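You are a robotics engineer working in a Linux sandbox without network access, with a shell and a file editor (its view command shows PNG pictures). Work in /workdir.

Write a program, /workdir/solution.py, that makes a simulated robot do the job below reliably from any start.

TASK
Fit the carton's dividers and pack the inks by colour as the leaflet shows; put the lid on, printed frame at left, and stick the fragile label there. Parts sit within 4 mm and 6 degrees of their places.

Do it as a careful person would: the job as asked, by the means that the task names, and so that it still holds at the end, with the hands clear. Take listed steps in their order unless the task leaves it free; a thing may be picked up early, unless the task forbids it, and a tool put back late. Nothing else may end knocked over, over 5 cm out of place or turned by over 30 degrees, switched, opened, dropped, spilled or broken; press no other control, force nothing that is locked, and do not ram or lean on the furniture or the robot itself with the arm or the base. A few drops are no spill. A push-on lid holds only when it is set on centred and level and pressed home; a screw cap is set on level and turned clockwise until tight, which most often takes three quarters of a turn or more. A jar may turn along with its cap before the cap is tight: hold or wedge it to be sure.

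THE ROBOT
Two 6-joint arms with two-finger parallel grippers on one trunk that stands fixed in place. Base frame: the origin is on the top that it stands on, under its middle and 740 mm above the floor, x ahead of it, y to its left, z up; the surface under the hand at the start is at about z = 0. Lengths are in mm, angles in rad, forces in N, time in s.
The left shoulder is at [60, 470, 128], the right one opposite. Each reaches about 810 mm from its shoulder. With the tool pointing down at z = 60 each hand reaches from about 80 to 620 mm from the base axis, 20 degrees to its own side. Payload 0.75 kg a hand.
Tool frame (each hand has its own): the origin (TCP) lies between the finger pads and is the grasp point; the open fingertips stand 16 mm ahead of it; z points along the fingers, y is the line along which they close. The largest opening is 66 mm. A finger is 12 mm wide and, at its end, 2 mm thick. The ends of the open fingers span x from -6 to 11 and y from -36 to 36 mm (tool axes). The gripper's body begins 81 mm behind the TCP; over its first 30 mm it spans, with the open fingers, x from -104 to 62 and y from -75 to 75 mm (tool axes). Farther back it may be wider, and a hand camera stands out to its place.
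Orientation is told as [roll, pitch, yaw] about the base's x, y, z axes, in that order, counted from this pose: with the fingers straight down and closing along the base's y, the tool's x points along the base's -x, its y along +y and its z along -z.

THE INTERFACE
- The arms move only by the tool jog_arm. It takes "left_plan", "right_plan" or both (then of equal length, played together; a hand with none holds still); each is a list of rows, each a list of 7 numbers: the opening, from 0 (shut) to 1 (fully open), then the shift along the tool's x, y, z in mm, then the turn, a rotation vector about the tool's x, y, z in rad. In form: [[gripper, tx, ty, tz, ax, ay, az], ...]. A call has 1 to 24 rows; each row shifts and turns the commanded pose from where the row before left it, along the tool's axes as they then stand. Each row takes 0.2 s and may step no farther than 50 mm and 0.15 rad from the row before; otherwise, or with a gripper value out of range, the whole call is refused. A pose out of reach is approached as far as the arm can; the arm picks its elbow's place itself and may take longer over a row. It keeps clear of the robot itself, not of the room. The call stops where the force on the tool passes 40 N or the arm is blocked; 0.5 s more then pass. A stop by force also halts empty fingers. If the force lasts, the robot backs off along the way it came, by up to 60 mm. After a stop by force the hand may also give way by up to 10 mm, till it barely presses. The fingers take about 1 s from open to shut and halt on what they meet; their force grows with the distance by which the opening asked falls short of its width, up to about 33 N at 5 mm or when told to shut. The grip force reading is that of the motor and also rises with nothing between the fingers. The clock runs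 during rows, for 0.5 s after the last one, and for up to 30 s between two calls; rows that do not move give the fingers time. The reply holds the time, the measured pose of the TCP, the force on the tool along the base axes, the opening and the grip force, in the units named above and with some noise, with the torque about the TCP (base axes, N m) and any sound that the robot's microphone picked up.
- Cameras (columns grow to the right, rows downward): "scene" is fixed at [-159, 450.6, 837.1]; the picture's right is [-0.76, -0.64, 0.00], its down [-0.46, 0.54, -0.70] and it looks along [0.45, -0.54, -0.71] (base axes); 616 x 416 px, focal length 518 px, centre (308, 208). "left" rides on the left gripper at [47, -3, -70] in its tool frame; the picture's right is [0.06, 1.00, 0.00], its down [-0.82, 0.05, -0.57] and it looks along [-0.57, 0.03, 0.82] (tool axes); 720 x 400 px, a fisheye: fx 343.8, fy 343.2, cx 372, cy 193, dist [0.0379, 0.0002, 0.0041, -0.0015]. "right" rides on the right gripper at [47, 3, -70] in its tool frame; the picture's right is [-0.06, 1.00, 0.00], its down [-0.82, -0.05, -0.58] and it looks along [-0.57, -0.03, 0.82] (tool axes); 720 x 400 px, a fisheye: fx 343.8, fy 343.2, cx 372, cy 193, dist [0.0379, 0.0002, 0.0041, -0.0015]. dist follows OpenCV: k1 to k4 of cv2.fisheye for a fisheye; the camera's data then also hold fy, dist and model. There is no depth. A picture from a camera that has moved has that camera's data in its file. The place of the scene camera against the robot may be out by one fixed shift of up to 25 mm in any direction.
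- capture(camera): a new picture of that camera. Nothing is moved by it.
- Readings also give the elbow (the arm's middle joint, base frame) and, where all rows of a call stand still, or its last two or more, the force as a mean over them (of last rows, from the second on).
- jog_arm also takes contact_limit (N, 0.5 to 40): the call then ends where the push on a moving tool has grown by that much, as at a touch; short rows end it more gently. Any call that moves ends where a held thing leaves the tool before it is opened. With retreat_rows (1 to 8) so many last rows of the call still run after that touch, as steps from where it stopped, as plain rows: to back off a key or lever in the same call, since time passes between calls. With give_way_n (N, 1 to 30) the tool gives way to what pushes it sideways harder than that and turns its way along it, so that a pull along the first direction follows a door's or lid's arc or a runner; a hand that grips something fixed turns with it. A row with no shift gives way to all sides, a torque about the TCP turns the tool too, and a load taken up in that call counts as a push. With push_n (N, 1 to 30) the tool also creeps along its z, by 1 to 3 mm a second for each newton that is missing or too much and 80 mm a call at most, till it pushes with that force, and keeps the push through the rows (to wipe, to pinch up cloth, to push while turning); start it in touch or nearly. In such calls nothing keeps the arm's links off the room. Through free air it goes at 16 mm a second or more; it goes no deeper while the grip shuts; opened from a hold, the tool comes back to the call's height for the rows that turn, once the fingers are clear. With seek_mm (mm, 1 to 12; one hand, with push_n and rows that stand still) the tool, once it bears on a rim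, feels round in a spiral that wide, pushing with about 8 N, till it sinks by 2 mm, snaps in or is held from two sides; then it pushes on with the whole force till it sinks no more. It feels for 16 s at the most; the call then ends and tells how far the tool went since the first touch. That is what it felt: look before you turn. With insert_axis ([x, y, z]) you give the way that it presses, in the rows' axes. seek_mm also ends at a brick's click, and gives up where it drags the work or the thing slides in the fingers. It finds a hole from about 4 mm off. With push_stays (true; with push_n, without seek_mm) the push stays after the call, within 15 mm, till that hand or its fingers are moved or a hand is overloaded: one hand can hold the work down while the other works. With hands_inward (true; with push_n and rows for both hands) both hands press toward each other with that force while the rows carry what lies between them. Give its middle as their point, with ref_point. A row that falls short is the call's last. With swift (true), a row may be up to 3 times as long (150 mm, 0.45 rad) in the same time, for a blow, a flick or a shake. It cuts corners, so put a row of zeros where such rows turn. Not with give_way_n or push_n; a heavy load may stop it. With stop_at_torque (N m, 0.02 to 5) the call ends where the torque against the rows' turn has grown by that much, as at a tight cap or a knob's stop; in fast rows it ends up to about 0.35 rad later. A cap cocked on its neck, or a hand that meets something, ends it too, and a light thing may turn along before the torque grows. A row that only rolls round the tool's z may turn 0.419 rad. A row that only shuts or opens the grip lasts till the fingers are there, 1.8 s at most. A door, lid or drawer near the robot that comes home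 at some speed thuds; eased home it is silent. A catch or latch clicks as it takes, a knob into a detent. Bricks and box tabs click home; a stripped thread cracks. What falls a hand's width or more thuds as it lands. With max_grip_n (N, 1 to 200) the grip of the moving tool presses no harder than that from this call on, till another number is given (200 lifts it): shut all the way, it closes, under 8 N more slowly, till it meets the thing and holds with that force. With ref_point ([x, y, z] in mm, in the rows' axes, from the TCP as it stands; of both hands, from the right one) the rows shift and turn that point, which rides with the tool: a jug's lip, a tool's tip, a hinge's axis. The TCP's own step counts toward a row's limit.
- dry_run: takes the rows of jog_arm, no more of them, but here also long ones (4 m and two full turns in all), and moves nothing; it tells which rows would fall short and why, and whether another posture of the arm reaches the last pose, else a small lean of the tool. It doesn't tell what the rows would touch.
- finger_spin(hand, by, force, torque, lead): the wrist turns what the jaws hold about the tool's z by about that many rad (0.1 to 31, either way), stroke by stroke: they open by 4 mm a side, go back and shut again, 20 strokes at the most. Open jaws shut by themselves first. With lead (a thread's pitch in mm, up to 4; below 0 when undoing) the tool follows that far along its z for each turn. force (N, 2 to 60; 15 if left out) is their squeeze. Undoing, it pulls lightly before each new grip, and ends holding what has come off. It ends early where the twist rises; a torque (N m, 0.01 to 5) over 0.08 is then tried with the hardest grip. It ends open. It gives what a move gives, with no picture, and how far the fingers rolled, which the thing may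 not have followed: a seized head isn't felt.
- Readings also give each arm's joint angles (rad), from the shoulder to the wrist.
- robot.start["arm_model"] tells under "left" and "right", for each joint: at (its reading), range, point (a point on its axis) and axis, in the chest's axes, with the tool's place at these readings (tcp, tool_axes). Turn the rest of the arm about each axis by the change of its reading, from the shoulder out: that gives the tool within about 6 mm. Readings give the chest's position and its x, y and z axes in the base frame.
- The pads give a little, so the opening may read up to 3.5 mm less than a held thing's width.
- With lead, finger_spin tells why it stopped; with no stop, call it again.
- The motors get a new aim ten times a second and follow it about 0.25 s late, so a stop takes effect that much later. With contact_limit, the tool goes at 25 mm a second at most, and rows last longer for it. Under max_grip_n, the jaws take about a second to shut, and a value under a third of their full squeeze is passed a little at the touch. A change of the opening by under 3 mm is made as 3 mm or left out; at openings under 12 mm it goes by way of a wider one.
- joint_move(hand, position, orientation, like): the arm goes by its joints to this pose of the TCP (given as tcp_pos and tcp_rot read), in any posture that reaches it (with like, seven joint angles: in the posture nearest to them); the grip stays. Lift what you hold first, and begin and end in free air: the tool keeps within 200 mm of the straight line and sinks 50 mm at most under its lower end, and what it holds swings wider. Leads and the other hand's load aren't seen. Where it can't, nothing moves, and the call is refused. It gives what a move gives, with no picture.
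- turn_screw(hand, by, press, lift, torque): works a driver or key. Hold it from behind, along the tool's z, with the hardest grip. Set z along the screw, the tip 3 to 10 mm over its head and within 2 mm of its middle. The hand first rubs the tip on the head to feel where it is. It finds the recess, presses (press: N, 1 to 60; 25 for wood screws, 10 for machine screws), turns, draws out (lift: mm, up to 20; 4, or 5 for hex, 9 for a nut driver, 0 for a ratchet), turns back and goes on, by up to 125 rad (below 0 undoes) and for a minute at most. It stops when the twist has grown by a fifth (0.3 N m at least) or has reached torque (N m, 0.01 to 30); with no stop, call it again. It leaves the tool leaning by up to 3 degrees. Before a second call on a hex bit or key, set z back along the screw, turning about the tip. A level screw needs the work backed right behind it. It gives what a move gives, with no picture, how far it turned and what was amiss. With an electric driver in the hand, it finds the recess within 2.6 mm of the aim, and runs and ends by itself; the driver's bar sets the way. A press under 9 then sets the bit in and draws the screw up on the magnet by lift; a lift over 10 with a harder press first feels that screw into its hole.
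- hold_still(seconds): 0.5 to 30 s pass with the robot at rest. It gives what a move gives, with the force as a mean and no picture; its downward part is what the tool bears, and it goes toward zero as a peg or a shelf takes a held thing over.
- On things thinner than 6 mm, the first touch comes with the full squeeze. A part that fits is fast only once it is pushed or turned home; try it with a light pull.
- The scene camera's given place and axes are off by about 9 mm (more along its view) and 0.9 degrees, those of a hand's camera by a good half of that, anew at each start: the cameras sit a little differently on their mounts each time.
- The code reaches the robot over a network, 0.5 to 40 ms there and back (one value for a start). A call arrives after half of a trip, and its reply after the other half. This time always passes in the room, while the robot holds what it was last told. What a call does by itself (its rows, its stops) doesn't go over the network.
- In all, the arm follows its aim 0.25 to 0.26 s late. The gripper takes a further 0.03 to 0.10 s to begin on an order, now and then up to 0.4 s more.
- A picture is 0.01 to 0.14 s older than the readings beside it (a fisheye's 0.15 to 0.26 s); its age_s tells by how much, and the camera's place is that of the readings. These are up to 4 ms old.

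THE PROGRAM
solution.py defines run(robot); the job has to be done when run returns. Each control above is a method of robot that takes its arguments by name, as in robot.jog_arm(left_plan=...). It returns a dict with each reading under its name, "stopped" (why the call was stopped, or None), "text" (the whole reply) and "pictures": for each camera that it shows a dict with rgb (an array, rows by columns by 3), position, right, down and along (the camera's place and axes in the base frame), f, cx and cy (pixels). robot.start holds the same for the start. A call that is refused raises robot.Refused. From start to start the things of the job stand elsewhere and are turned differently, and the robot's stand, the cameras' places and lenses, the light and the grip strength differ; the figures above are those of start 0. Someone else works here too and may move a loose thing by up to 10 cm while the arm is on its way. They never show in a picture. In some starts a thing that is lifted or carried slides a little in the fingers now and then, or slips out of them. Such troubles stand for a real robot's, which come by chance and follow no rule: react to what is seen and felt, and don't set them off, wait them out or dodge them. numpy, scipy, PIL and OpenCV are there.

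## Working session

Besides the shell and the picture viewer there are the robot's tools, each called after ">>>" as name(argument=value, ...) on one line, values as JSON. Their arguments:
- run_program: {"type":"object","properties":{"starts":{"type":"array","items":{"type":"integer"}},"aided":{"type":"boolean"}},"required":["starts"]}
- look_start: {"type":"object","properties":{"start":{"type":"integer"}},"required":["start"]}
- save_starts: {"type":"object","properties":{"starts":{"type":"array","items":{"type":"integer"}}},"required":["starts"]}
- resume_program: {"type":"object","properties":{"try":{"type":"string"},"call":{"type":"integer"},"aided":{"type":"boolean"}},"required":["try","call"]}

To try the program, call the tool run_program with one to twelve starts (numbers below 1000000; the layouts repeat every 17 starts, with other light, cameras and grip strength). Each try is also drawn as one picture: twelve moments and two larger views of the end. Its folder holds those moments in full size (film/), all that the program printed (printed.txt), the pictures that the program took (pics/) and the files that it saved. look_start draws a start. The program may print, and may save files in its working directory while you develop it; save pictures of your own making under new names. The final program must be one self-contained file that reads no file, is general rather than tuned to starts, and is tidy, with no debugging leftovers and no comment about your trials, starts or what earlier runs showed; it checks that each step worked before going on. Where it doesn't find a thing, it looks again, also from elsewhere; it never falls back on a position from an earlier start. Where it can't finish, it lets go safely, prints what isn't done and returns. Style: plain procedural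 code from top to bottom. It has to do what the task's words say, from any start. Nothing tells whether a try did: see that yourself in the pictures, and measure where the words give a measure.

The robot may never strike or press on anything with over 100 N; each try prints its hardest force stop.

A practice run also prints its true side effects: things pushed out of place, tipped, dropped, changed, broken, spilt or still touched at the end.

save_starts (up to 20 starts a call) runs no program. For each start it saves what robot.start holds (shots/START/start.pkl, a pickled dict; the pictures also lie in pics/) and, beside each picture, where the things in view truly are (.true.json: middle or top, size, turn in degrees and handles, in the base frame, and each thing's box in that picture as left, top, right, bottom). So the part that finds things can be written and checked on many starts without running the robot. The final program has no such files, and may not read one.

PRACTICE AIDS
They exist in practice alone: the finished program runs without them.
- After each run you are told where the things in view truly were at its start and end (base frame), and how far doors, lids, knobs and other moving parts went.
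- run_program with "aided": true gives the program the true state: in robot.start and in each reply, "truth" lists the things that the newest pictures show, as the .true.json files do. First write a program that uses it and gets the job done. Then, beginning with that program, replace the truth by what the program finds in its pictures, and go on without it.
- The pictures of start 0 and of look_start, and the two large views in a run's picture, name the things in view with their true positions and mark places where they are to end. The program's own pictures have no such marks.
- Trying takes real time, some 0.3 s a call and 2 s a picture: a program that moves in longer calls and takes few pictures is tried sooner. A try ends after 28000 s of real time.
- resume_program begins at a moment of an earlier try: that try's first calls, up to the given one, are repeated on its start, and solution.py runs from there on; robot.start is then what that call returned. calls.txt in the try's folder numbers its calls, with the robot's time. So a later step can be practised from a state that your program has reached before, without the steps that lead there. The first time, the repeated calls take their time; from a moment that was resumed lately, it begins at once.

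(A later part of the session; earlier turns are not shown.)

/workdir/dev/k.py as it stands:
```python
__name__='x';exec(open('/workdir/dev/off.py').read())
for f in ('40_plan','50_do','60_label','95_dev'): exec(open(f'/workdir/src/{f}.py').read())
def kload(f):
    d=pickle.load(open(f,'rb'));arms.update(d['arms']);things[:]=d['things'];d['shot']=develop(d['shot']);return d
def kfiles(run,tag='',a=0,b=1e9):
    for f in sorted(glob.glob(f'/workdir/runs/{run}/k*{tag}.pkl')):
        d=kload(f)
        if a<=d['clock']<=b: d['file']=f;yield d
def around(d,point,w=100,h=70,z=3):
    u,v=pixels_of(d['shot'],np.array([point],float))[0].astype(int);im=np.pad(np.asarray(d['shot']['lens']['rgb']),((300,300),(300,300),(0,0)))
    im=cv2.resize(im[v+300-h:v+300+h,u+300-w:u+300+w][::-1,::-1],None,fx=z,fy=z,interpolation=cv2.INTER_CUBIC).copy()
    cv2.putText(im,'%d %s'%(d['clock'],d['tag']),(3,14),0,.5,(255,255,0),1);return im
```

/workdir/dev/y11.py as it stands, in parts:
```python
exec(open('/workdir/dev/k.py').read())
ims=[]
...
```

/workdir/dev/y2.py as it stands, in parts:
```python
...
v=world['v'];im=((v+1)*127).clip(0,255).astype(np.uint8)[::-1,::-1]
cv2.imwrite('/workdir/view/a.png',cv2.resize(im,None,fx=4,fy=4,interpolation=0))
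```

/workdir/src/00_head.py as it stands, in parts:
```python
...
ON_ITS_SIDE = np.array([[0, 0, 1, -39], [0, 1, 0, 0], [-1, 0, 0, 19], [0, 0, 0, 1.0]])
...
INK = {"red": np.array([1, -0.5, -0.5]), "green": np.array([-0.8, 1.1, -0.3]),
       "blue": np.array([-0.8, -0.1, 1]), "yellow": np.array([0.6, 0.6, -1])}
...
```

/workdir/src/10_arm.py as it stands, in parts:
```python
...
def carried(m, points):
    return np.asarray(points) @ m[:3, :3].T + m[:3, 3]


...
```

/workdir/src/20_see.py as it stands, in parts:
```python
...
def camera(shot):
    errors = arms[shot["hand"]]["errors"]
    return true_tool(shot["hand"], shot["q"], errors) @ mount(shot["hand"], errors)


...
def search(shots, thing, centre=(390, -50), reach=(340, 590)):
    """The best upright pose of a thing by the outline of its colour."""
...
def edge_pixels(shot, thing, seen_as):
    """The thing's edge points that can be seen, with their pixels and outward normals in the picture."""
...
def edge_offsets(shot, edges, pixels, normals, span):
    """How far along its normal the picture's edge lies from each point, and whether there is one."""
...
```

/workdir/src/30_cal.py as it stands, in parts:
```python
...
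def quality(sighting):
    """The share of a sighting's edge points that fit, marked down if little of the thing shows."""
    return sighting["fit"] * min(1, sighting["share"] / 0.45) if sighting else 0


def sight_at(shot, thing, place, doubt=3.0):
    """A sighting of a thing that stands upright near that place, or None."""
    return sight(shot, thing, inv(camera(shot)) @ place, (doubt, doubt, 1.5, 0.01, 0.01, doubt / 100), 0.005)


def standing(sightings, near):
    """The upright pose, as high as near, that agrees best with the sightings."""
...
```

>>> run_program(starts=[18,20,21,23,25,30], aided=true)

```text
start 18: the program ran to its end; ended at 504 s after 297 calls; force stops 0; side effects: none; picture: runs/029_start18/film.png
truly, at the start (base frame, mm): shallow carton middle [291.0, -7.0, 31.0], turned 85.0 degrees; long divider middle [372.0, 235.0, 29.0], turned -90.0 degrees; short divider middle [334.0, 235.0, 29.0], turned -90.0 degrees; short divider middle [296.0, 235.0, 29.0], turned -90.0 degrees; short divider middle [258.0, 235.0, 29.0], turned -90.0 degrees; red ink bottle middle [402.0, -421.0, 39.0], turned -113.0 degrees; yellow ink bottle middle [274.0, -386.0, 39.0], turned 161.0 degrees; green ink bottle middle [151.0, -188.0, 39.0], turned 105.0 degrees; blue ink bottle middle [214.0, -279.0, 39.0], turned 89.0 degrees; green ink bottle middle [152.0, -29.0, 39.0], turned 0.0 degrees; blue ink bottle middle [185.0, -106.0, 39.0], turned 136.0 degrees; red ink bottle middle [280.0, -236.0, 39.0], turned 72.0 degrees; yellow ink bottle middle [485.0, -241.0, 39.0], turned 177.0 degrees; carton lid middle [515.0, 334.0, 38.0], turned 109.0 degrees; fragile label middle [434.0, 69.0, 75.0], turned -110.0 degrees; label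 feeder middle [477.0, 54.0, 38.0], turned -110.0 degrees
truly, at the end (base frame, mm): shallow carton middle [291.0, -7.0, 31.0], turned 85.0 degrees; long divider middle [372.0, 235.0, 29.0], turned -90.0 degrees; short divider middle [334.0, 235.0, 29.0], turned -90.0 degrees; short divider middle [296.0, 235.0, 29.0], turned -90.0 degrees; short divider middle [258.0, 235.0, 29.0], turned -90.0 degrees; red ink bottle middle [388.0, -426.0, 39.0], turned -100.0 degrees; yellow ink bottle middle [296.0, -396.0, 39.0], turned -115.0 degrees; green ink bottle middle [356.0, -306.0, 39.0], turned -98.0 degrees; blue ink bottle middle [206.0, -308.0, 39.0], turned -85.0 degrees; green ink bottle middle [152.0, -29.0, 39.0], turned 0.0 degrees; blue ink bottle middle [185.0, -106.0, 39.0], turned 136.0 degrees; red ink bottle middle [280.0, -236.0, 39.0], turned 72.0 degrees; yellow ink bottle middle [485.0, -241.0, 39.0], turned 177.0 degrees; carton lid middle [515.0, 334.0, 38.0], turned 109.0 degrees; fragile label middle [434.0, 69.0, 75.0], turned -110.0 degrees; desk clock middle [295.0, 472.0, 38.0], turned -180.0 degrees

start 20: the program ran to its end; ended at 465 s after 271 calls; force stops 0; side effects: none; picture: runs/029_start20/film.png
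truly, at the start (base frame, mm): shallow carton middle [293.0, -61.0, 31.0], turned -90.0 degrees; long divider middle [372.0, 185.0, 29.0], turned -90.0 degrees; short divider middle [334.0, 185.0, 29.0], turned -90.0 degrees; short divider middle [296.0, 185.0, 29.0], turned -90.0 degrees; short divider middle [258.0, 185.0, 29.0], turned -90.0 degrees; yellow ink bottle middle [264.0, -238.0, 39.0], turned -87.0 degrees; green ink bottle middle [133.0, 11.0, 39.0], turned 43.0 degrees; blue ink bottle middle [497.0, -251.0, 39.0], turned -14.0 degrees; green ink bottle middle [431.0, 12.0, 39.0], turned 167.0 degrees; blue ink bottle middle [127.0, -90.0, 39.0], turned 119.0 degrees; red ink bottle middle [270.0, -521.0, 39.0], turned -148.0 degrees; yellow ink bottle middle [333.0, -339.0, 39.0], turned -23.0 degrees; carton lid middle [555.0, 230.0, 38.0], turned -98.0 degrees; fragile label middle [444.0, -133.0, 75.0], turned -82.0 degrees; label feeder middle [490.0, -127.0, 38.0], turned -82.0 degrees; leaflet middle [668.0, -113.0, 133.0], turned -90.0 degrees
truly, at the end (base frame, mm): shallow carton middle [293.0, -61.0, 31.0], turned -90.0 degrees; long divider middle [372.0, 185.0, 29.0], turned -90.0 degrees; short divider middle [334.0, 185.0, 29.0], turned -90.0 degrees; short divider middle [296.0, 185.0, 29.0], turned -90.0 degrees; short divider middle [258.0, 185.0, 29.0], turned -90.0 degrees; red ink bottle middle [410.0, -434.0, 39.0], turned -51.0 degrees; yellow ink bottle middle [264.0, -238.0, 39.0], turned -87.0 degrees; green ink bottle middle [133.0, 11.0, 39.0], turned 43.0 degrees; blue ink bottle middle [497.0, -251.0, 39.0], turned -14.0 degrees; green ink bottle middle [174.0, 107.0, 39.0], turned 132.0 degrees; blue ink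 bottle middle [142.0, -101.0, 39.0], turned -98.0 degrees; red ink bottle middle [270.0, -522.0, 39.0], turned -149.0 degrees; yellow ink bottle middle [321.0, -374.0, 39.0], turned 121.0 degrees; carton lid middle [555.0, 230.0, 38.0], turned -98.0 degrees; fragile label middle [444.0, -133.0, 75.0], turned -82.0 degrees; corner post middle [515.0, 422.0, 50.0], turned -90.0 degrees

start 21: the program ran to its end; ended at 525 s after 280 calls; force stops 0; side effects: none; picture: runs/029_start21/film.png
truly, at the start (base frame, mm): shallow carton middle [284.0, 28.0, 31.0], turned -165.0 degrees; long divider middle [372.0, 285.0, 29.0], turned -90.0 degrees; short divider middle [334.0, 285.0, 29.0], turned -90.0 degrees; short divider middle [296.0, 285.0, 29.0], turned -90.0 degrees; short divider middle [258.0, 285.0, 29.0], turned -90.0 degrees; red ink bottle middle [388.0, -250.0, 39.0], turned -117.0 degrees; yellow ink bottle middle [287.0, -161.0, 39.0], turned 123.0 degrees; green ink bottle middle [119.0, -17.0, 39.0], turned -29.0 degrees; blue ink bottle middle [450.0, -134.0, 39.0], turned 81.0 degrees; green ink bottle middle [477.0, 132.0, 39.0], turned -70.0 degrees; blue ink bottle middle [171.0, -109.0, 39.0], turned -1.0 degrees; red ink bottle middle [207.0, -270.0, 39.0], turned -163.0 degrees; yellow ink bottle middle [300.0, -368.0, 39.0], turned -92.0 degrees; carton lid middle [467.0, 335.0, 38.0], turned -91.0 degrees; fragile label middle [430.0, 12.0, 75.0], turned -92.0 degrees; label feeder middle [476.0, 10.0, 38.0], turned -92.0 degrees
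truly, at the end (base frame, mm): shallow carton middle [284.0, 28.0, 31.0], turned -165.0 degrees; long divider middle [372.0, 285.0, 29.0], turned -90.0 degrees; short divider middle [334.0, 285.0, 29.0], turned -90.0 degrees; short divider middle [296.0, 285.0, 29.0], turned -90.0 degrees; short divider middle [258.0, 285.0, 29.0], turned -90.0 degrees; red ink bottle middle [388.0, -250.0, 39.0], turned -117.0 degrees; yellow ink bottle middle [293.0, -187.0, 39.0], turned 13.0 degrees; green ink bottle middle [144.0, 143.0, 39.0], turned 121.0 degrees; blue ink bottle middle [450.0, -134.0, 39.0], turned 81.0 degrees; green ink bottle middle [477.0, 132.0, 39.0], turned -70.0 degrees; blue ink bottle middle [119.0, -102.0, 19.0], turned 118.0 degrees; red ink bottle middle [229.0, -261.0, 19.0], turned 79.0 degrees; yellow ink bottle middle [300.0, -368.0, 39.0], turned -92.0 degrees; carton lid middle [467.0, 335.0, 38.0], turned -91.0 degrees; fragile label middle [430.0, 12.0, 75.0], turned -92.0 degrees; desk clock middle [295.0, 522.0, 38.0], turned -180.0 degrees

start 23: the program ran to its end; ended at 465 s after 273 calls; force stops 0; side effects: none; picture: runs/029_start23/film.png
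truly, at the start (base frame, mm): shallow carton middle [303.0, 29.0, 31.0], turned -89.0 degrees; long divider middle [372.0, 285.0, 29.0], turned -90.0 degrees; short divider middle [334.0, 285.0, 29.0], turned -90.0 degrees; short divider middle [296.0, 285.0, 29.0], turned -90.0 degrees; short divider middle [258.0, 285.0, 29.0], turned -90.0 degrees; red ink bottle middle [99.0, -68.0, 39.0], turned 129.0 degrees; yellow ink bottle middle [335.0, -409.0, 39.0], turned -72.0 degrees; green ink bottle middle [125.0, -341.0, 39.0], turned 16.0 degrees; blue ink bottle middle [154.0, -150.0, 39.0], turned 163.0 degrees; green ink bottle middle [290.0, -185.0, 39.0], turned 127.0 degrees; blue ink bottle middle [477.0, -235.0, 39.0], turned 21.0 degrees; red ink bottle middle [179.0, -89.0, 39.0], turned 7.0 degrees; yellow ink bottle middle [372.0, -202.0, 39.0], turned 105.0 degrees; carton lid middle [467.0, 272.0, 38.0], turned -87.0 degrees; fragile label middle [430.0, -6.0, 75.0], turned -86.0 degrees; label feeder middle [476.0, -2.0, 38.0], turned -86.0 degrees
truly, at the end (base frame, mm): shallow carton middle [303.0, 29.0, 31.0], turned -89.0 degrees; long divider middle [372.0, 285.0, 29.0], turned -90.0 degrees; short divider middle [334.0, 285.0, 29.0], turned -90.0 degrees; short divider middle [296.0, 285.0, 29.0], turned -90.0 degrees; short divider middle [258.0, 285.0, 29.0], turned -90.0 degrees; red ink bottle middle [146.0, 19.0, 39.0], turned 25.0 degrees; yellow ink bottle middle [359.0, -428.0, 39.0], turned 98.0 degrees; green ink bottle middle [125.0, -341.0, 39.0], turned 16.0 degrees; blue ink bottle middle [154.0, -150.0, 39.0], turned 163.0 degrees; green ink bottle middle [269.0, -218.0, 39.0], turned -77.0 degrees; blue ink bottle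 middle [452.0, -307.0, 39.0], turned 6.0 degrees; red ink bottle middle [179.0, -89.0, 39.0], turned 7.0 degrees; yellow ink bottle middle [372.0, -202.0, 39.0], turned 105.0 degrees; carton lid middle [467.0, 272.0, 38.0], turned -87.0 degrees; fragile label middle [430.0, -6.0, 75.0], turned -86.0 degrees; desk clock middle [295.0, 522.0, 38.0], turned -180.0 degrees

start 25: the program crashed; ended at 290 s after 154 calls; force stops 0; side effects: ink bottle4 is still touched; picture: runs/029_start25/film.png
truly, at the start (base frame, mm): shallow carton middle [303.0, 21.0, 31.0], turned -93.0 degrees; long divider middle [372.0, 285.0, 29.0], turned -90.0 degrees; short divider middle [334.0, 285.0, 29.0], turned -90.0 degrees; short divider middle [296.0, 285.0, 29.0], turned -90.0 degrees; short divider middle [258.0, 285.0, 29.0], turned -90.0 degrees; red ink bottle middle [427.0, -388.0, 39.0], turned 113.0 degrees; yellow ink bottle middle [421.0, -217.0, 39.0], turned -74.0 degrees; green ink bottle middle [448.0, -101.0, 39.0], turned -96.0 degrees; blue ink bottle middle [261.0, -225.0, 39.0], turned -86.0 degrees; green ink bottle middle [181.0, -46.0, 39.0], turned -97.0 degrees; blue ink bottle middle [249.0, -153.0, 39.0], turned -124.0 degrees; red ink bottle middle [379.0, -149.0, 39.0], turned -81.0 degrees; yellow ink bottle middle [285.0, -294.0, 39.0], turned 75.0 degrees; carton lid middle [466.0, 302.0, 38.0], turned -98.0 degrees; fragile label middle [415.0, 11.0, 75.0], turned -92.0 degrees; label feeder middle [461.0, 10.0, 38.0], turned -92.0 degrees
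truly, at the end (base frame, mm): shallow carton middle [303.0, 21.0, 31.0], turned -93.0 degrees; long divider middle [372.0, 285.0, 29.0], turned -90.0 degrees; short divider middle [334.0, 285.0, 29.0], turned -90.0 degrees; short divider middle [296.0, 285.0, 29.0], turned -90.0 degrees; short divider middle [258.0, 285.0, 29.0], turned -90.0 degrees; red ink bottle middle [443.0, -371.0, 39.0], turned 115.0 degrees; yellow ink bottle middle [421.0, -217.0, 39.0], turned -74.0 degrees; green ink bottle middle [448.0, -101.0, 39.0], turned -96.0 degrees; blue ink bottle middle [261.0, -225.0, 39.0], turned -86.0 degrees; green ink bottle middle [75.0, -36.0, 172.0], turned -107.0 degrees; blue ink bottle middle [249.0, -153.0, 39.0], turned -124.0 degrees; red ink bottle middle [379.0, -149.0, 39.0], turned -81.0 degrees; yellow ink bottle middle [285.0, -294.0, 39.0], turned 75.0 degrees; carton lid middle [466.0, 302.0, 38.0], turned -98.0 degrees; fragile label middle [415.0, 11.0, 75.0], turned -92.0 degrees; desk clock middle [295.0, 522.0, 38.0], turned -180.0 degrees
Traceback (most recent call last):
  File "solution.py", line 1479, in run
    stand_up(thing); look_at(hand, thing)
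    ~~~~~~~~^^^^^^^
  File "solution.py", line 1139, in stand_up
    put_down(plan, place @ inv(ON_ITS_SIDE), plan["turn to"])
    ~~~~~~~~^^^^^^^^^^^^^^^^^^^^^^^^^^^^^^^^^^^^^^^^^^^^^^^^^
  File "solution.py", line 1100, in put_down
    if not bring(plan, SET_DOWN, goal):
           ~~~~~^^^^^^^^^^^^^^^^^^^^^^
  File "solution.py", line 1072, in bring
    return travel(plan["hand"], way_in(way, goal)[0] @ inv(plan["held"]), KINDS[plan["thing"]["kind"]]["carry"])
  File "solution.py", line 362, in travel
    take_route(hand, route(hand, target, height))
    ~~~~~~~~~~^^^^^^^^^^^^^^^^^^^^^^^^^^^^^^^^^^^
  File "solution.py", line 347, in take_route
    swing(hand, path[0])
    ~~~~~^^^^^^^^^^^^^^^
  File "solution.py", line 252, in swing
    world["reply"] = world["robot"].joint_move(
                     ~~~~~~~~~~~~~~~~~~~~~~~~~^
Refused: it found no way there; nothing moved

start 30: the program ran to its end; ended at 521 s after 321 calls; force stops 0; side effects: none; picture: runs/029_start30/film.png
truly, at the start (base frame, mm): shallow carton middle [343.0, -127.0, 31.0], turned 92.0 degrees; long divider middle [372.0, 135.0, 29.0], turned -90.0 degrees; short divider middle [334.0, 135.0, 29.0], turned -90.0 degrees; short divider middle [296.0, 135.0, 29.0], turned -90.0 degrees; short divider middle [258.0, 135.0, 29.0], turned -90.0 degrees; red ink bottle middle [258.0, -385.0, 39.0], turned 129.0 degrees; yellow ink bottle middle [174.0, -323.0, 39.0], turned 137.0 degrees; green ink bottle middle [102.0, -345.0, 39.0], turned 96.0 degrees; blue ink bottle middle [362.0, -389.0, 39.0], turned -156.0 degrees; green ink bottle middle [251.0, -552.0, 39.0], turned -77.0 degrees; blue ink bottle middle [481.0, -381.0, 39.0], turned -168.0 degrees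; red ink bottle middle [450.0, -120.0, 39.0], turned 35.0 degrees; yellow ink bottle middle [157.0, -96.0, 39.0], turned 80.0 degrees; carton lid middle [569.0, 191.0, 38.0], turned -165.0 degrees; fragile label middle [443.0, -251.0, 75.0], turned -87.0 degrees; foam corner middle [415.0, 463.0, 15.0], turned -90.0 degrees
truly, at the end (base frame, mm): shallow carton middle [343.0, -127.0, 31.0], turned 92.0 degrees; long divider middle [372.0, 135.0, 29.0], turned -90.0 degrees; short divider middle [334.0, 135.0, 29.0], turned -90.0 degrees; short divider middle [296.0, 135.0, 29.0], turned -90.0 degrees; short divider middle [258.0, 135.0, 29.0], turned -90.0 degrees; red ink bottle middle [259.0, -399.0, 39.0], turned 9.0 degrees; yellow ink bottle middle [174.0, -323.0, 39.0], turned 137.0 degrees; green ink bottle middle [102.0, -345.0, 39.0], turned 96.0 degrees; blue ink bottle middle [378.0, -399.0, 39.0], turned -71.0 degrees; green ink bottle middle [153.0, -232.0, 19.0], turned -131.0 degrees; blue ink bottle middle [481.0, -381.0, 39.0], turned -168.0 degrees; red ink bottle middle [450.0, -120.0, 39.0], turned 35.0 degrees; yellow ink bottle middle [137.0, -70.0, 39.0], turned 63.0 degrees; carton lid middle [569.0, 191.0, 38.0], turned -165.0 degrees; fragile label middle [443.0, -251.0, 75.0], turned -87.0 degrees; desk clock middle [295.0, 372.0, 38.0], turned -180.0 degrees
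```

```bash
cd /workdir && for s in 18 20 21 23 25 30; do echo == $s; grep -v "lower\|e0\|CHECK\|NOTE swing" runs/029_start$s/log.txt | sed -n '/DROPPED/,$p' | cut -c1-130 | grep -v " T .* 0$" | awk '{$1=$1};1' | sed 's/refresh/rf/; s/ ink//; s/array//' | tr '\n' ';' | cut -c1-3300; echo; done
```

```text
== 18
128 DROPPED red [ 380. -430.] 2.4751069664831067;128 T red bottle [361.0, -417.0, 19.0] 58.0 90;158 rf red 0.00 0.00 moved 5.0;158 rf red 0.26 0.70 moved 157.7;161 rf red 0.00 0.53 moved 44.3;161 rf red 0.33 0.70 moved 157.6;165 rf red 0.33 0.53 moved 21.7;165 rf red 0.20 0.87 moved 157.7;165 kind fallen bottle [ 352.6 -420.2 0. ];169 rf red 0.83 0.83 moved 1.5;172 hover red ('0.91 0.43', ([-0.6, -0. , -0. ]));178 take red right mark 6 lean 0.2 22.0 [-0.5 0.2 -0.1];206 rf red 1.00 1.00 moved 1.1;206 END red bottle [([388.0, -426.0, 39.0], 0), ([280.0, -236.0, 39.0], 0)];210 rf green 1.00 1.00 moved 1.5;212 hover green ('1.00 1.00', ([-0.2, -0.1, 0.2]));218 take green right mark 24 lean 0.0 22.0 [-0.1 1.4 0.4];230 DROPPED green [ 350. -310.] 2.6883803242428725;230 T green bottle [336.0, -293.0, 19.0] -117.0 90;252 rf green 0.00 0.23 moved 45.5;252 rf green 0.19 0.76 moved 162.3;252 kind fallen bottle [ 328.9 -296.8 0. ];260 rf green 0.81 0.81 moved 0.7;263 hover green ('0.63 1.00', ([-0.7, -0.4, -0.2]));268 take green right mark 11 lean 0.4 25.2 [-0.5 -0.1 0.6];285 rf green 0.81 0.81 moved 2.5;285 done true-est [ 1.6 1.3 -20.5] yaw 0 tilt 90 | carton [4.3 3.2 0.5];285 MOVED green [ 328.9 -296.8] [ 352.1 -310.6];294 rf green 0.78 0.78 moved 1.6;298 hover green ('0.81 0.48', ([-0.2, -0.4, 0.3]));303 take green right mark 11 lean 0.5 22.0 [-0.4 0.7 0.4];329 rf green 1.00 1.00 moved 0.6;329 END green bottle [([356.0, -306.0, 39.0], 0), ([152.0, -29.0, 39.0], 0)];336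 rf blue 1.00 1.00 moved 1.0;338 hover blue ('1.00 1.00', ([-0.3, -0.1, 0.1]));344 take blue right mark 24 lean 0.0 22.0 [0.3 1. 0.9];355 DROPPED blue [ 200. -310.] 1.7677667733435318;355 T blue bottle [197.0, -286.0, 19.0] -166.0 90;384 rf blue 0.07 0.30 moved 52.8;384 rf blue 0.15 0.83 moved 113.0;384 kind fallen bottle [ 192. -288.9 0. ];388 rf blue 0.76 0.76 moved 1.7;392 hover blue ('0.74 1.00', ([ 2.3, 0.6, -0.8]));398 take blue right mark 20 lean 0.8 21.7 [-0.5 0.7 -0.8];420 rf blue 1.00 1.00 moved 0.3;420 END blue bottle [([206.0, -308.0, 39.0], 0), ([185.0, -106.0, 39.0], 0)];424 rf yellow 1.00 1.00 moved 0.2;425 hover yellow ('0.97 1.00', ([0.5, 0.5, 0.2]));431 take yellow right mark 24 lean 0.0 21.7 [ 0.3 -0.3 -0.9];441 DROPPED yellow [ 260. -400.] 0.4165125078999039;441 T yellow bottle [289.0, -387.0, 19.0] 114.0 90;459 rf yellow 0.00 0.21 moved 57.5;459 rf yellow 0.24 0.78 moved 34.6;459 kind fallen bottle [ 282.1 -390.6 0. ];466 rf yellow 0.85 0.85 moved 1.2;468 hover yellow ('1.00 0.41', ([-0.5, -0.2, 0.2]));474 take yellow right mark 8 lean 0.2 21.7 [ 0.3 0. -0.1];498 rf yellow 1.00 1.00 moved 1.0;498 END yellow bottle [([296.0, -396.0, 39.0], 0), ([485.0, -241.0, 39.0], 0)];

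== 20
133 DROPPED red [ 440. -430.] 2.7726195575086146;133 T red bottle [417.0, -427.0, 19.0] -110.0 90;154 rf red 0.00 0.23 moved 67.0;154 rf red 0.20 0.81 moved 169.9;154 kind fallen bottle [ 416.7 -424. 0. ];159 rf red 0.81 0.81 moved 0.2;162 hover red ('0.74 1.00', ([ 0. , -0.4, 0.1]));168 take red right mark 17 lean 0.5 21.8 [-1.3 0.7 -0.6];189 rf red 1.00 1.00 moved 1.4;189 END red bottle [([410.0, -434.0, 39.0], 0), ([270.0, -521.0, 39.0], 0)];194 rf green 1.00 1.00 moved 0.5;196 hover green ('1.00 1.00', ([0.4, 0.1, 0.1]));202 take green left mark 20 lean 0.4 22.0 [ 0.6 -0.6 0.4];214 DROPPED green [170. 110.] 0.6200996475765557;214 T green bottle [191.0, 121.0, 19.0] -55.0 90;236 rf green 0.07 0.23 moved 18.5;236 rf green 0.19 0.76 moved 43.3;236 kind fallen bottle [187.2 123.4 0. ];240 rf green 0.80 0.80 moved 0.8;243 hover green ('0.71 0.70', ([ 0.6, 0.9, -0.1]));249 take green left mark 12 lean 0.2 21.8 [ 0.7 -0.3 -0.1];273 rf green 1.00 1.00 moved 1.1;273 END green bottle [([133.0, 11.0, 39.0], 0), ([174.0, 107.0, 39.0], 0)];279 rf blue 1.00 1.00 moved 0.8;284 hover blue ('1.00 1.00', ([0. , 0.1, 0.1]));290 take blue right mark 24 lean 0.0 22.1 [-0.3 -1.3 0.1];305 DROPPED blue [ 140. -100.] -2.453650541067759;305 T blue bottle [124.0, -116.0, 19.0] -51.0 90;325 rf blue 0.00 0.41 moved 65.6;325 rf blue 0.24 0.74 moved 148.6;328 rf blue 0.00 0.40 moved 70.3;328 rf blue 0.37 0.76 moved 147.2;328 kind fallen bottle [ 121.9 -114. 0. ];338 rf blue 0.85 0.85 moved 2.2;342 hover blue ('0.82 0.70', ([-1.2, -1. , -0.1]));347 take blue right mark 19 lean 0.7 21.8 [ 1.4 -1.2 0.1];368 rf blue 1.00 1.00 moved 0.8;368 END blue bottle [([497.0, -251.0, 39.0], 0), ([142.0, -101.0, 39.0], 0)];377 rf yellow 1.00 1.00 moved 0.5;378 hover yellow ('1.00 1.00', ([0.5, 0.1, 0.1]));384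 take yellow right mark 24 lean 0.0 22.3 [ 0.3 -0.2 0.4];397 DROPPED yellow [ 320. -340.] -1.3803689546988516;397 T yellow bottle [328.0, -367.0, 19.0] -169.0 90;424 rf yellow 0.00 0.37 moved 54.6;424 rf yellow 0.17 0.83 moved 85.6;424 kind fallen bottle [ 328.8 -364.2 0. ];429 rf yellow 0.78 0.78 moved 0.5;432 hover yellow ('0.81 1.00', ([ 2.9, -1.3, 0.1]));438 take yellow right mark 13 lean 0.8 21.8 [-0.3 -0.4 0.2];461 rf yellow 1.00 1.00 moved 1.7;461 END yellow bottle [([264.0, -238.0, 39.0], 0), ([321.0, -374.0, 39.0], 0)];

== 21
128 DROPPED red [ 200. -280.] -0.22212590186962666;128 T red bottle [227.0, -274.0, 19.0] 80.0 90;163 rf red 0.03 0.27 moved 50.4;163 rf red 0.26 0.89 moved 27.1;163 kind fallen bottle [ 225. -278. 0.];168 rf red 0.81 0.81 moved 0.4;171 hover red ('0.80 1.00', ([ 1.7, -0.2, 0.2]));177 take red right mark 15 lean 0.5 21.9 [-0.5 0.4 -0.6];185 NOTE short of target right [ 47. -1.8 -23.4 -0. -0.1 -0.2] [ 0.7 0.3 1.6 0.2 2.2 -0.1] ['chest position: [-0.1, -0;188 NOTE short of target right [ 47. -1.2 -24.9 -0. -0.1 -0.2] [ 0.7 0.3 1.6 0.2 2.2 -0.1] ['chest position: [-0.1, -0;188 STUCK could not put the red down;220 rf green 0.97 0.97 moved 0.5;223 hover green ('1.00 1.00', ([ 0.2, -0. , 0.2]));229 take green left mark 24 lean 0.0 22.1 [ 0. -1. 0.6];244 DROPPED green [140. 140.] 2.4849862530024764;244 T green bottle [123.0, 158.0, 19.0] -127.0 90;286 rf green 0.00 0.27 moved 51.8;286 rf green 0.17 0.69 moved 151.6;289 rf green 0.00 0.43 moved 67.2;289 rf green 0.13 0.81 moved 150.4;289 kind fallen bottle [119.4 155. 0. ];295 rf green 0.80 0.80 moved 1.2;299 hover green ('0.72 1.00', ([1.6, 0.2, 0.5]));305 take green left mark 20 lean 0.8 21.9 [-1.5 -1.3 -1.2];326 rf green 1.00 1.00 moved 1.4;326 END green bottle [([144.0, 143.0, 39.0], 0), ([477.0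, 132.0, 39.0], 0)];330 rf blue 1.00 1.00 moved 0.6;332 hover blue ('1.00 1.00', ([-0.1, -0.1, 0.1]));338 take blue right mark 24 lean 0.0 21.9 [-0.2 -0.5 -0.7];352 DROPPED blue [ 140. -100.] -2.6600109976988073;352 T blue bottle [118.0, -106.0, 19.0] 118.0 90;379 rf blue 0.00 0.17 moved 139.9;379 rf blue 0.15 0.89 moved 161.3;379 kind fallen bottle [ 115.5 -110. 0. ];385 rf blue 0.80 0.80 moved 0.6;389 hover blue ('0.74 1.00', ([1.1, 0.4, 0.2]));395 take blue right mark 20 lean 0.8 21.9 [-0.6 0.2 1. ];407 NOTE short of target right [ 39.1 1.3 -34.5 0. -0. 0.1] [ 1.5 0.6 1.1 -0.3 2.2 -0.4] ['chest position: [-0.1, -0;410 NOTE short of target right [ 39.2 1.4 -34.7 0. -0. 0. ] [ 1.5 0.6 1.1 -0.3 2.2 -0.4] ['chest position: [-0.1, -0;410 STUCK could not put the blue down;437 rf yellow 1.00 1.00 moved 0.1;439 hover yellow ('0.87 1.00', ([-0.2, -0.2, 0.1]));444 take yellow right mark 24 lean 0.0 22.1 [-0.7 1.5 -0.3];456 DROPPED yellow [ 290. -190.] 1.6518121060980486;456 T yellow bottle [292.0, -160.0, 19.0] -175.0 90;477 rf yellow 0.00 0.30 moved 57.2;477 rf yellow 0.17 0.83 moved 102.7;477 kind fallen bottle [ 289.6 -163.6 0. ];488 rf yellow 0.87 0.87 moved 0.8;490 hover yellow ('0.96 0.43', ([-0.6, 0. , 0.1]));496 take yellow right mark 15 lean 0.2 22.1 [0.6 0.5 0.3];520 rf yellow 1.00 1.00 moved 0.4;520 END yellow bottle [([293.0, -187.0, 39.0], 0), ([300.0, -368.0, 39.0], 0)];

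== 23
128 DROPPED red [140. 20.] -0.548502328852194;128 T red bottle [167.0, 8.0, 19.0] 58.0 90;145 rf red 0.07 0.30 moved 16.6;145 rf red 0.04 0.89 moved 41.9;145 kind fallen bottle [161. 6.1 0. ];159 rf red 0.81 0.81 moved 0.7;162 hover red ('0.92 0.44', ([-0.1, -0.2, 0. ]));168 take red left mark 5 lean 0.2 21.9 [ 0.3 -0.3 -0.1];200 rf red 1.00 1.00 moved 2.5;200 END red bottle [([146.0, 19.0, 39.0], 0), ([179.0, -89.0, 39.0], 0)];205 rf green 1.00 1.00 moved 0.8;207 hover green ('0.97 1.00', ([-0.5, -0.2, 0.1]));213 take green right mark 24 lean 0.0 22.2 [ 0.8 -1.3 0.4];227 DROPPED green [ 260. -190.] -1.089396277158719;227 T green bottle [286.0, -206.0, 19.0] 32.0 90;247 rf green 0.23 0.23 moved 8.3;247 rf green 0.13 0.83 moved 66.6;247 kind fallen bottle [ 279.2 -207.6 0. ];256 rf green 0.76 0.76 moved 1.0;260 hover green ('0.76 1.00', ([ 1.7, 0.5, -0. ]));266 take green right mark 15 lean 0.8 21.6 [-0.1 1.2 0.1];287 rf green 1.00 1.00 moved 1.9;287 END green bottle [([125.0, -341.0, 39.0], 0), ([269.0, -218.0, 39.0], 0)];290 rf blue 1.00 1.00 moved 0.1;292 hover blue ('1.00 1.00', ([-0.1, 0.3, 0.1]));298 take blue right mark 24 lean 0.0 22.2 [ 0.8 1.4 -0.7];313 DROPPED blue [ 440. -280.] -1.9950959800628545;313 T blue bottle [437.0, -304.0, 19.0] 156.0 90;337 rf blue 0.00 0.38 moved 66.4;337 rf blue 0.19 0.85 moved 122.7;337 kind fallen bottle [ 430. -306.2 0. ];346 rf blue 0.80 0.80 moved 1.1;349 hover blue ('0.88 0.46', ([-0.4, 0.3, -0.1]));355 take blue right mark 19 lean 0.5 21.9 [ 0.9 -0.3 -0.4];380 rf blue 1.00 1.00 moved 2.2;380 END blue bottle [([154.0, -150.0, 39.0], 0), ([452.0, -307.0, 39.0], 0)];382 rf yellow 1.00 1.00 moved 0.8;384 hover yellow ('1.00 1.00', ([-0.7, 0.1, 0.2]));390 take yellow right mark 24 lean 0.0 22.5 [0.3 0.5 0.6];402 DROPPED yellow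 [ 320. -400.] -0.7557052576873486;402 T yellow bottle [345.0, -415.0, 19.0] -132.0 90;424 rf yellow 0.00 0.30 moved 50.7;424 rf yellow 0.04 0.85 moved 50.2;424 kind fallen bottle [ 337.6 -415.8 0. ];429 rf yellow 0.80 0.80 moved 1.1;433 hover yellow ('0.83 1.00', ([ 2.4, -0.2, 0.5]));438 take yellow right mark 22 lean 0.8 21.9 [-1.1 -0.7 -1.9];461 rf yellow 1.00 1.00 moved 1.1;461 END yellow bottle [([359.0, -428.0, 39.0], 0), ([372.0, -202.0, 39.0], 0)];

== 25
128 DROPPED red [ 440. -400.] 2.0758933892314393;128 T red bottle [429.0, -378.0, 19.0] -152.0 90;155 rf red 0.00 0.47 moved 48.0;155 rf red 0.13 0.63 moved 125.9;158 rf red 0.00 0.30 moved 75.0;158 rf red 0.09 0.70 moved 128.9;163 rf red 0.00 0.43 moved 50.5;163 rf red 0.13 0.78 moved 127.5;163 kind fallen bottle [ 429.4 -375.7 0. ];169 rf red 0.70 0.70 moved 1.2;173 hover red ('0.88 0.48', ([ 0.7, -1.4, 1. ]));178 take red right mark 20 lean 0.5 21.7 [ 0.1 -1.1 -0.6];204 rf red 1.00 1.00 moved 3.2;204 END red bottle [([443.0, -371.0, 39.0], 0), ([379.0, -149.0, 39.0], 0)];208 rf green 1.00 1.00 moved 0.2;210 hover green ('1.00 1.00', ([0.2, 0.7, 0.1]));215 take green right mark 24 lean 0.0 22.0 [-0.4 0.1 1.5];230 DROPPED green [140. -40.] -1.449217054642051;230 T green bottle [135.0, -66.0, 19.0] -178.0 90;255 rf green 0.00 0.23 moved 57.0;255 rf green 0.15 0.67 moved 95.8;258 rf green 0.00 0.30 moved 73.9;258 rf green 0.15 0.48 moved 84.8;262 rf green 0.03 0.37 moved 71.0;262 rf green 0.17 0.80 moved 97.1;262 kind fallen bottle [134.3 -65.6 0. ];273 rf green 0.85 0.85 moved 1.9;276 hover green ('0.84 0.46', ([-0.9, 0.2, 0.1]));282 take green right mark 17 lean 0.5 21.7 [-0.1 -0.7 -0.3];

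== 30
124 DROPPED red [ 260. -400.] -0.03159617135809434;124 T red bottle [284.0, -402.0, 19.0] 88.0 90;142 rf red 0.07 0.16 moved 31.6;142 rf red 0.31 0.31 moved 6.4;144 rf red 0.00 0.63 moved 46.4;144 rf red 0.30 0.96 moved 26.6;144 kind fallen bottle [ 286.4 -402.6 0. ];150 rf red 0.80 0.80 moved 1.0;153 hover red ('0.87 0.70', ([ 0.1, -0.4, 0.3]));158 take red right mark 7 lean 0.2 21.8 [ 0.7 0. -0.2];181 rf red 1.00 1.00 moved 0.8;181 END red bottle [([259.0, -399.0, 39.0], 0), ([450.0, -120.0, 39.0], 0)];186 rf green 1.00 1.00 moved 1.3;187 hover green ('1.00 1.00', ([-0.1, 0.5, 0. ]));193 take green right mark 24 lean 0.0 22.1 [-0.2 1.1 0.2];204 DROPPED green [ 140. -220.] -0.7185292356673063;204 T green bottle [160.0, -232.0, 19.0] -128.0 90;221 rf green 0.23 0.23 moved 13.2;221 rf green 0.20 0.74 moved 48.0;223 rf green 0.27 0.37 moved 23.8;223 rf green 0.07 0.43 moved 171.7;228 rf green 0.10 0.37 moved 39.2;228 rf green 0.13 0.93 moved 47.6;228 kind fallen bottle [ 162.2 -231.2 0. ];234 rf green 0.80 0.80 moved 0.9;238 hover green ('0.67 1.00', ([ 1.3, -0.2, -0.2]));244 take green right mark 12 lean 0.5 22.0 [-0.1 0.1 -0.1];251 NOTE short of target right [ 46.7 -2.6 -24.4 -0. -0. -0.1] [1.1 0.4 1.6 0.2 2.2 0.1] ['chest position: [0.2, 0.0, 127.;253 NOTE short of target right [ 46.8 -2.9 -24.4 -0. -0. -0.1] [1.1 0.4 1.6 0.2 2.2 0.1] ['chest position: [0.2, 0.0, 127.;253 STUCK could not put the green down;280 rf blue 1.00 1.00 moved 0.6;282 hover blue ('1.00 1.00', ([0. , 0.1, 0.1]));287 take blue right mark 24 lean 0.0 22.4 [-0.1 1.4 -0.1];298 DROPPED blue [ 380. -400.] -0.21103517266850425;298 T blue bottle [400.0, -409.0, 19.0] -105.0 90;317 rf blue 0.10 0.23 moved 139.7;317 rf blue 0.15 0.89 moved 29.8;317 kind fallen bottle [ 403.3 -409.7 0. ];324 rf blue 0.87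 0.87 moved 0.6;327 hover blue ('0.54 0.89', ([-0.2, 0.5, 0.1]));327 RETAKE blue;330 rf blue 0.87 0.87 moved 0.3;332 hover blue ('0.84 0.70', ([0.2, 0.4, 0. ]));338 take blue right mark 8 lean 0.0 22.0 [ 0.1 -0. 0.2];355 rf blue 0.85 0.85 moved 3.5;355 done true-est [ -0.2 0.7 -20.5] yaw 0 tilt 90 | carton [-2.8 0.4 0.5];355 MOVED blue [ 403.3 -409.7] [ 378. -397.1];357 rf blue 0.87 0.87 moved 0.3;359 hover blue ('0.84 0.70', ([-0.6, 0.1, -0.2]));364 take blue right mark 13 lean 0.2 21.8 [ 0.1 0.3 -0.6];388 rf blue 1.00 1.00 moved 0.6;388 END blue bottle [([378.0, -399.0, 39.0], 0), ([481.0, -381.0, 39.0], 0)];392 rf yellow 0.83 0.83 moved 0.4;394 hover yellow ('0.87 1.00', ([-0.1, 0.1, 0. ]));400 take yellow right mark 24 lean 0.0 22.4 [-0.6 -0.1 -0.4];410 DROPPED yellow [ 140. -100.] 0.8742032929224455;410 T yellow bottle [155.0, -80.0, 19.0] -40.0 90;441 rf yellow 0.00 0.23 moved 51.7;441 rf yellow 0.11 0.87 moved 58.9;441 kind fallen bottle [158.5 -79.8 0. ];448 rf yellow 0.65 0.65 moved 1.9;450 NOTE short of target right [ 68.3 3.9 -53.7 -0. -0.1 0. ] [1.2 0.8 0.8 0.2 2.2 0.4] ['chest position: [0.2, 0.0, 127.;452 NOTE short of target right [ 68.2 3.9 -53.8 -0. -0.1 0. ] [1.2 0.8 0.8 0.2 2.2 0.4] ['chest position: [0.2, 0.0, 127.;452 RETAKE yellow;455 NOTE short of target right [ 3.2 -3.9 -7.6 -1. -0. 2.9] [1.2 0.8 0.8 0.2 2.2 0.4] ['chest position: [0.2, 0.0, 127.9]', ';458 NOTE short of target right [ 2.1 -3.4 -6.9 -1. -0. 2.9] [1.2 0.8 0.8 0.2 2.2 0.3] ['chest position: 
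```

```bash
cd /workdir && cat > dev/y12.py <<'E'
exec(open('/workdir/dev/k.py').read())
import collections
R=[];stat=collections.defaultdict(list);ims=[]
for s in (18,20,21,23,25,30):
  for d in kfiles(f'029_start{s}','fallen'):
    t=d['thing'];sh=d['shot'];T=[u for u in sh['truth'] if t['colour'] in u['name'] and u['tilt']>60]
    if not T: continue
    u=T[0];t['kind']='fallen bottle';p0=t['pose']
    P=search([sh],t,p0[:2,3],(230,230));si=sight_at(sh,t,P,5);q=quality(si)
    e=standing([si],P)[:2,3]-u['centre'][:2] if si else np.zeros(2)
    R.append((s,t['colour'],q,norm(e),norm(camera(sh)[:3,3]-P[:3,3])))
    if si and norm(e)<12 and q>.5:
        ed,px,nm,_=edge_pixels(sh,t,si['seen_as']);off,f=edge_offsets(sh,ed,px,nm,2)
        L=carried(inv(ON_ITS_SIDE),ed[:,:3]);ax=np.abs(ed[:,3])>.99
        for z,a,o,g in zip(L[:,2],ax,off,f):
            key=('side%d'%(70 if z>55 else 36 if z>30 else 5)) if a else 'arc%.0f'%z
            stat[key,t['colour']].append((o if g else np.nan))
    if q<.7 and len(ims)<12: ims.append(around(d,u['centre'],60,45,3))
for c in INK:
    print(c,' '.join('%.2f%s'%(r[2],'!' if r[3]>12 else '') for r in R if r[1]==c))
for k in sorted(stat):
    v=np.array(stat[k]);print(k,'ok %.2f med %.1f'%(np.mean(np.abs(v)<1),np.nanmedian(v)),end=' | ')
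while len(ims)%4: ims.append(ims[0]*0)
cv2.imwrite('/workdir/view/a.png',np.vstack([np.hstack(ims[k:k+4]) for k in range(0,len(ims),4)])[...,::-1])
E
python3 dev/y12.py
```

```text
red 0.78 0.89 0.18! 0.66 0.70 0.26! 0.82 0.85 0.81 0.87 0.59 0.88 0.83 0.80 0.33 0.87 0.81 0.73 0.89 0.85 0.24 0.89 0.24 0.81 0.89 0.87 0.87 0.93 0.37
green 0.81 0.81 0.48! 0.81 0.78 0.85 0.31! 0.82 0.85 0.67 0.72 0.72 0.80 0.65 0.78 0.48! 0.81 0.85 0.76 0.67 0.44 0.83 0.43! 0.81 0.06! 0.83
blue 0.80 0.20 0.63 0.72 0.44 0.76 0.78 0.78 0.76 0.78 0.69 0.77 0.88 0.93 0.76 0.79 0.87 0.83 0.43 0.65 0.43! 0.22! 0.30!
yellow 0.81 0.85 0.76 0.85 0.82 0.80 0.69 0.74 0.80 0.72 0.86 0.80 0.80 0.89 0.81 0.85 0.87 0.87 0.89 0.87 0.85 0.85 0.22! 0.87 0.89
('arc12', 'blue') ok 0.98 med 0.3 | ('arc12', 'green') ok 0.98 med 0.3 | ('arc12', 'red') ok 0.98 med 0.3 | ('arc12', 'yellow') ok 0.95 med 0.2 | ('arc32', 'blue') ok 0.72 med 0.7 | ('arc32', 'green') ok 0.71 med 0.8 | ('arc32', 'red') ok 0.74 med 0.8 | ('arc32', 'yellow') ok 0.78 med 0.6 | ('arc61', 'blue') ok 0.81 med 0.4 | ('arc61', 'green') ok 0.78 med 0.6 | ('arc61', 'red') ok 0.77 med 0.6 | ('arc61', 'yellow') ok 0.91 med 0.6 | ('side36', 'blue') ok 0.05 med 1.7 | ('side36', 'green') ok 0.07 med 1.5 | ('side36', 'red') ok 0.10 med 1.5 | ('side36', 'yellow') ok 0.10 med 1.7 | ('side5', 'blue') ok 0.61 med 0.3 | ('side5', 'green') ok 0.76 med 0.3 | ('side5', 'red') ok 0.86 med 0.2 | ('side5', 'yellow') ok 0.72 med -0.1 | ('side70', 'blue') ok 0.95 med -0.1 | ('side70', 'green') ok 0.93 med -0.2 | ('side70', 'red') ok 0.97 med -0.0 | ('side70', 'yellow') ok 0.97 med -0.0 | 
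```

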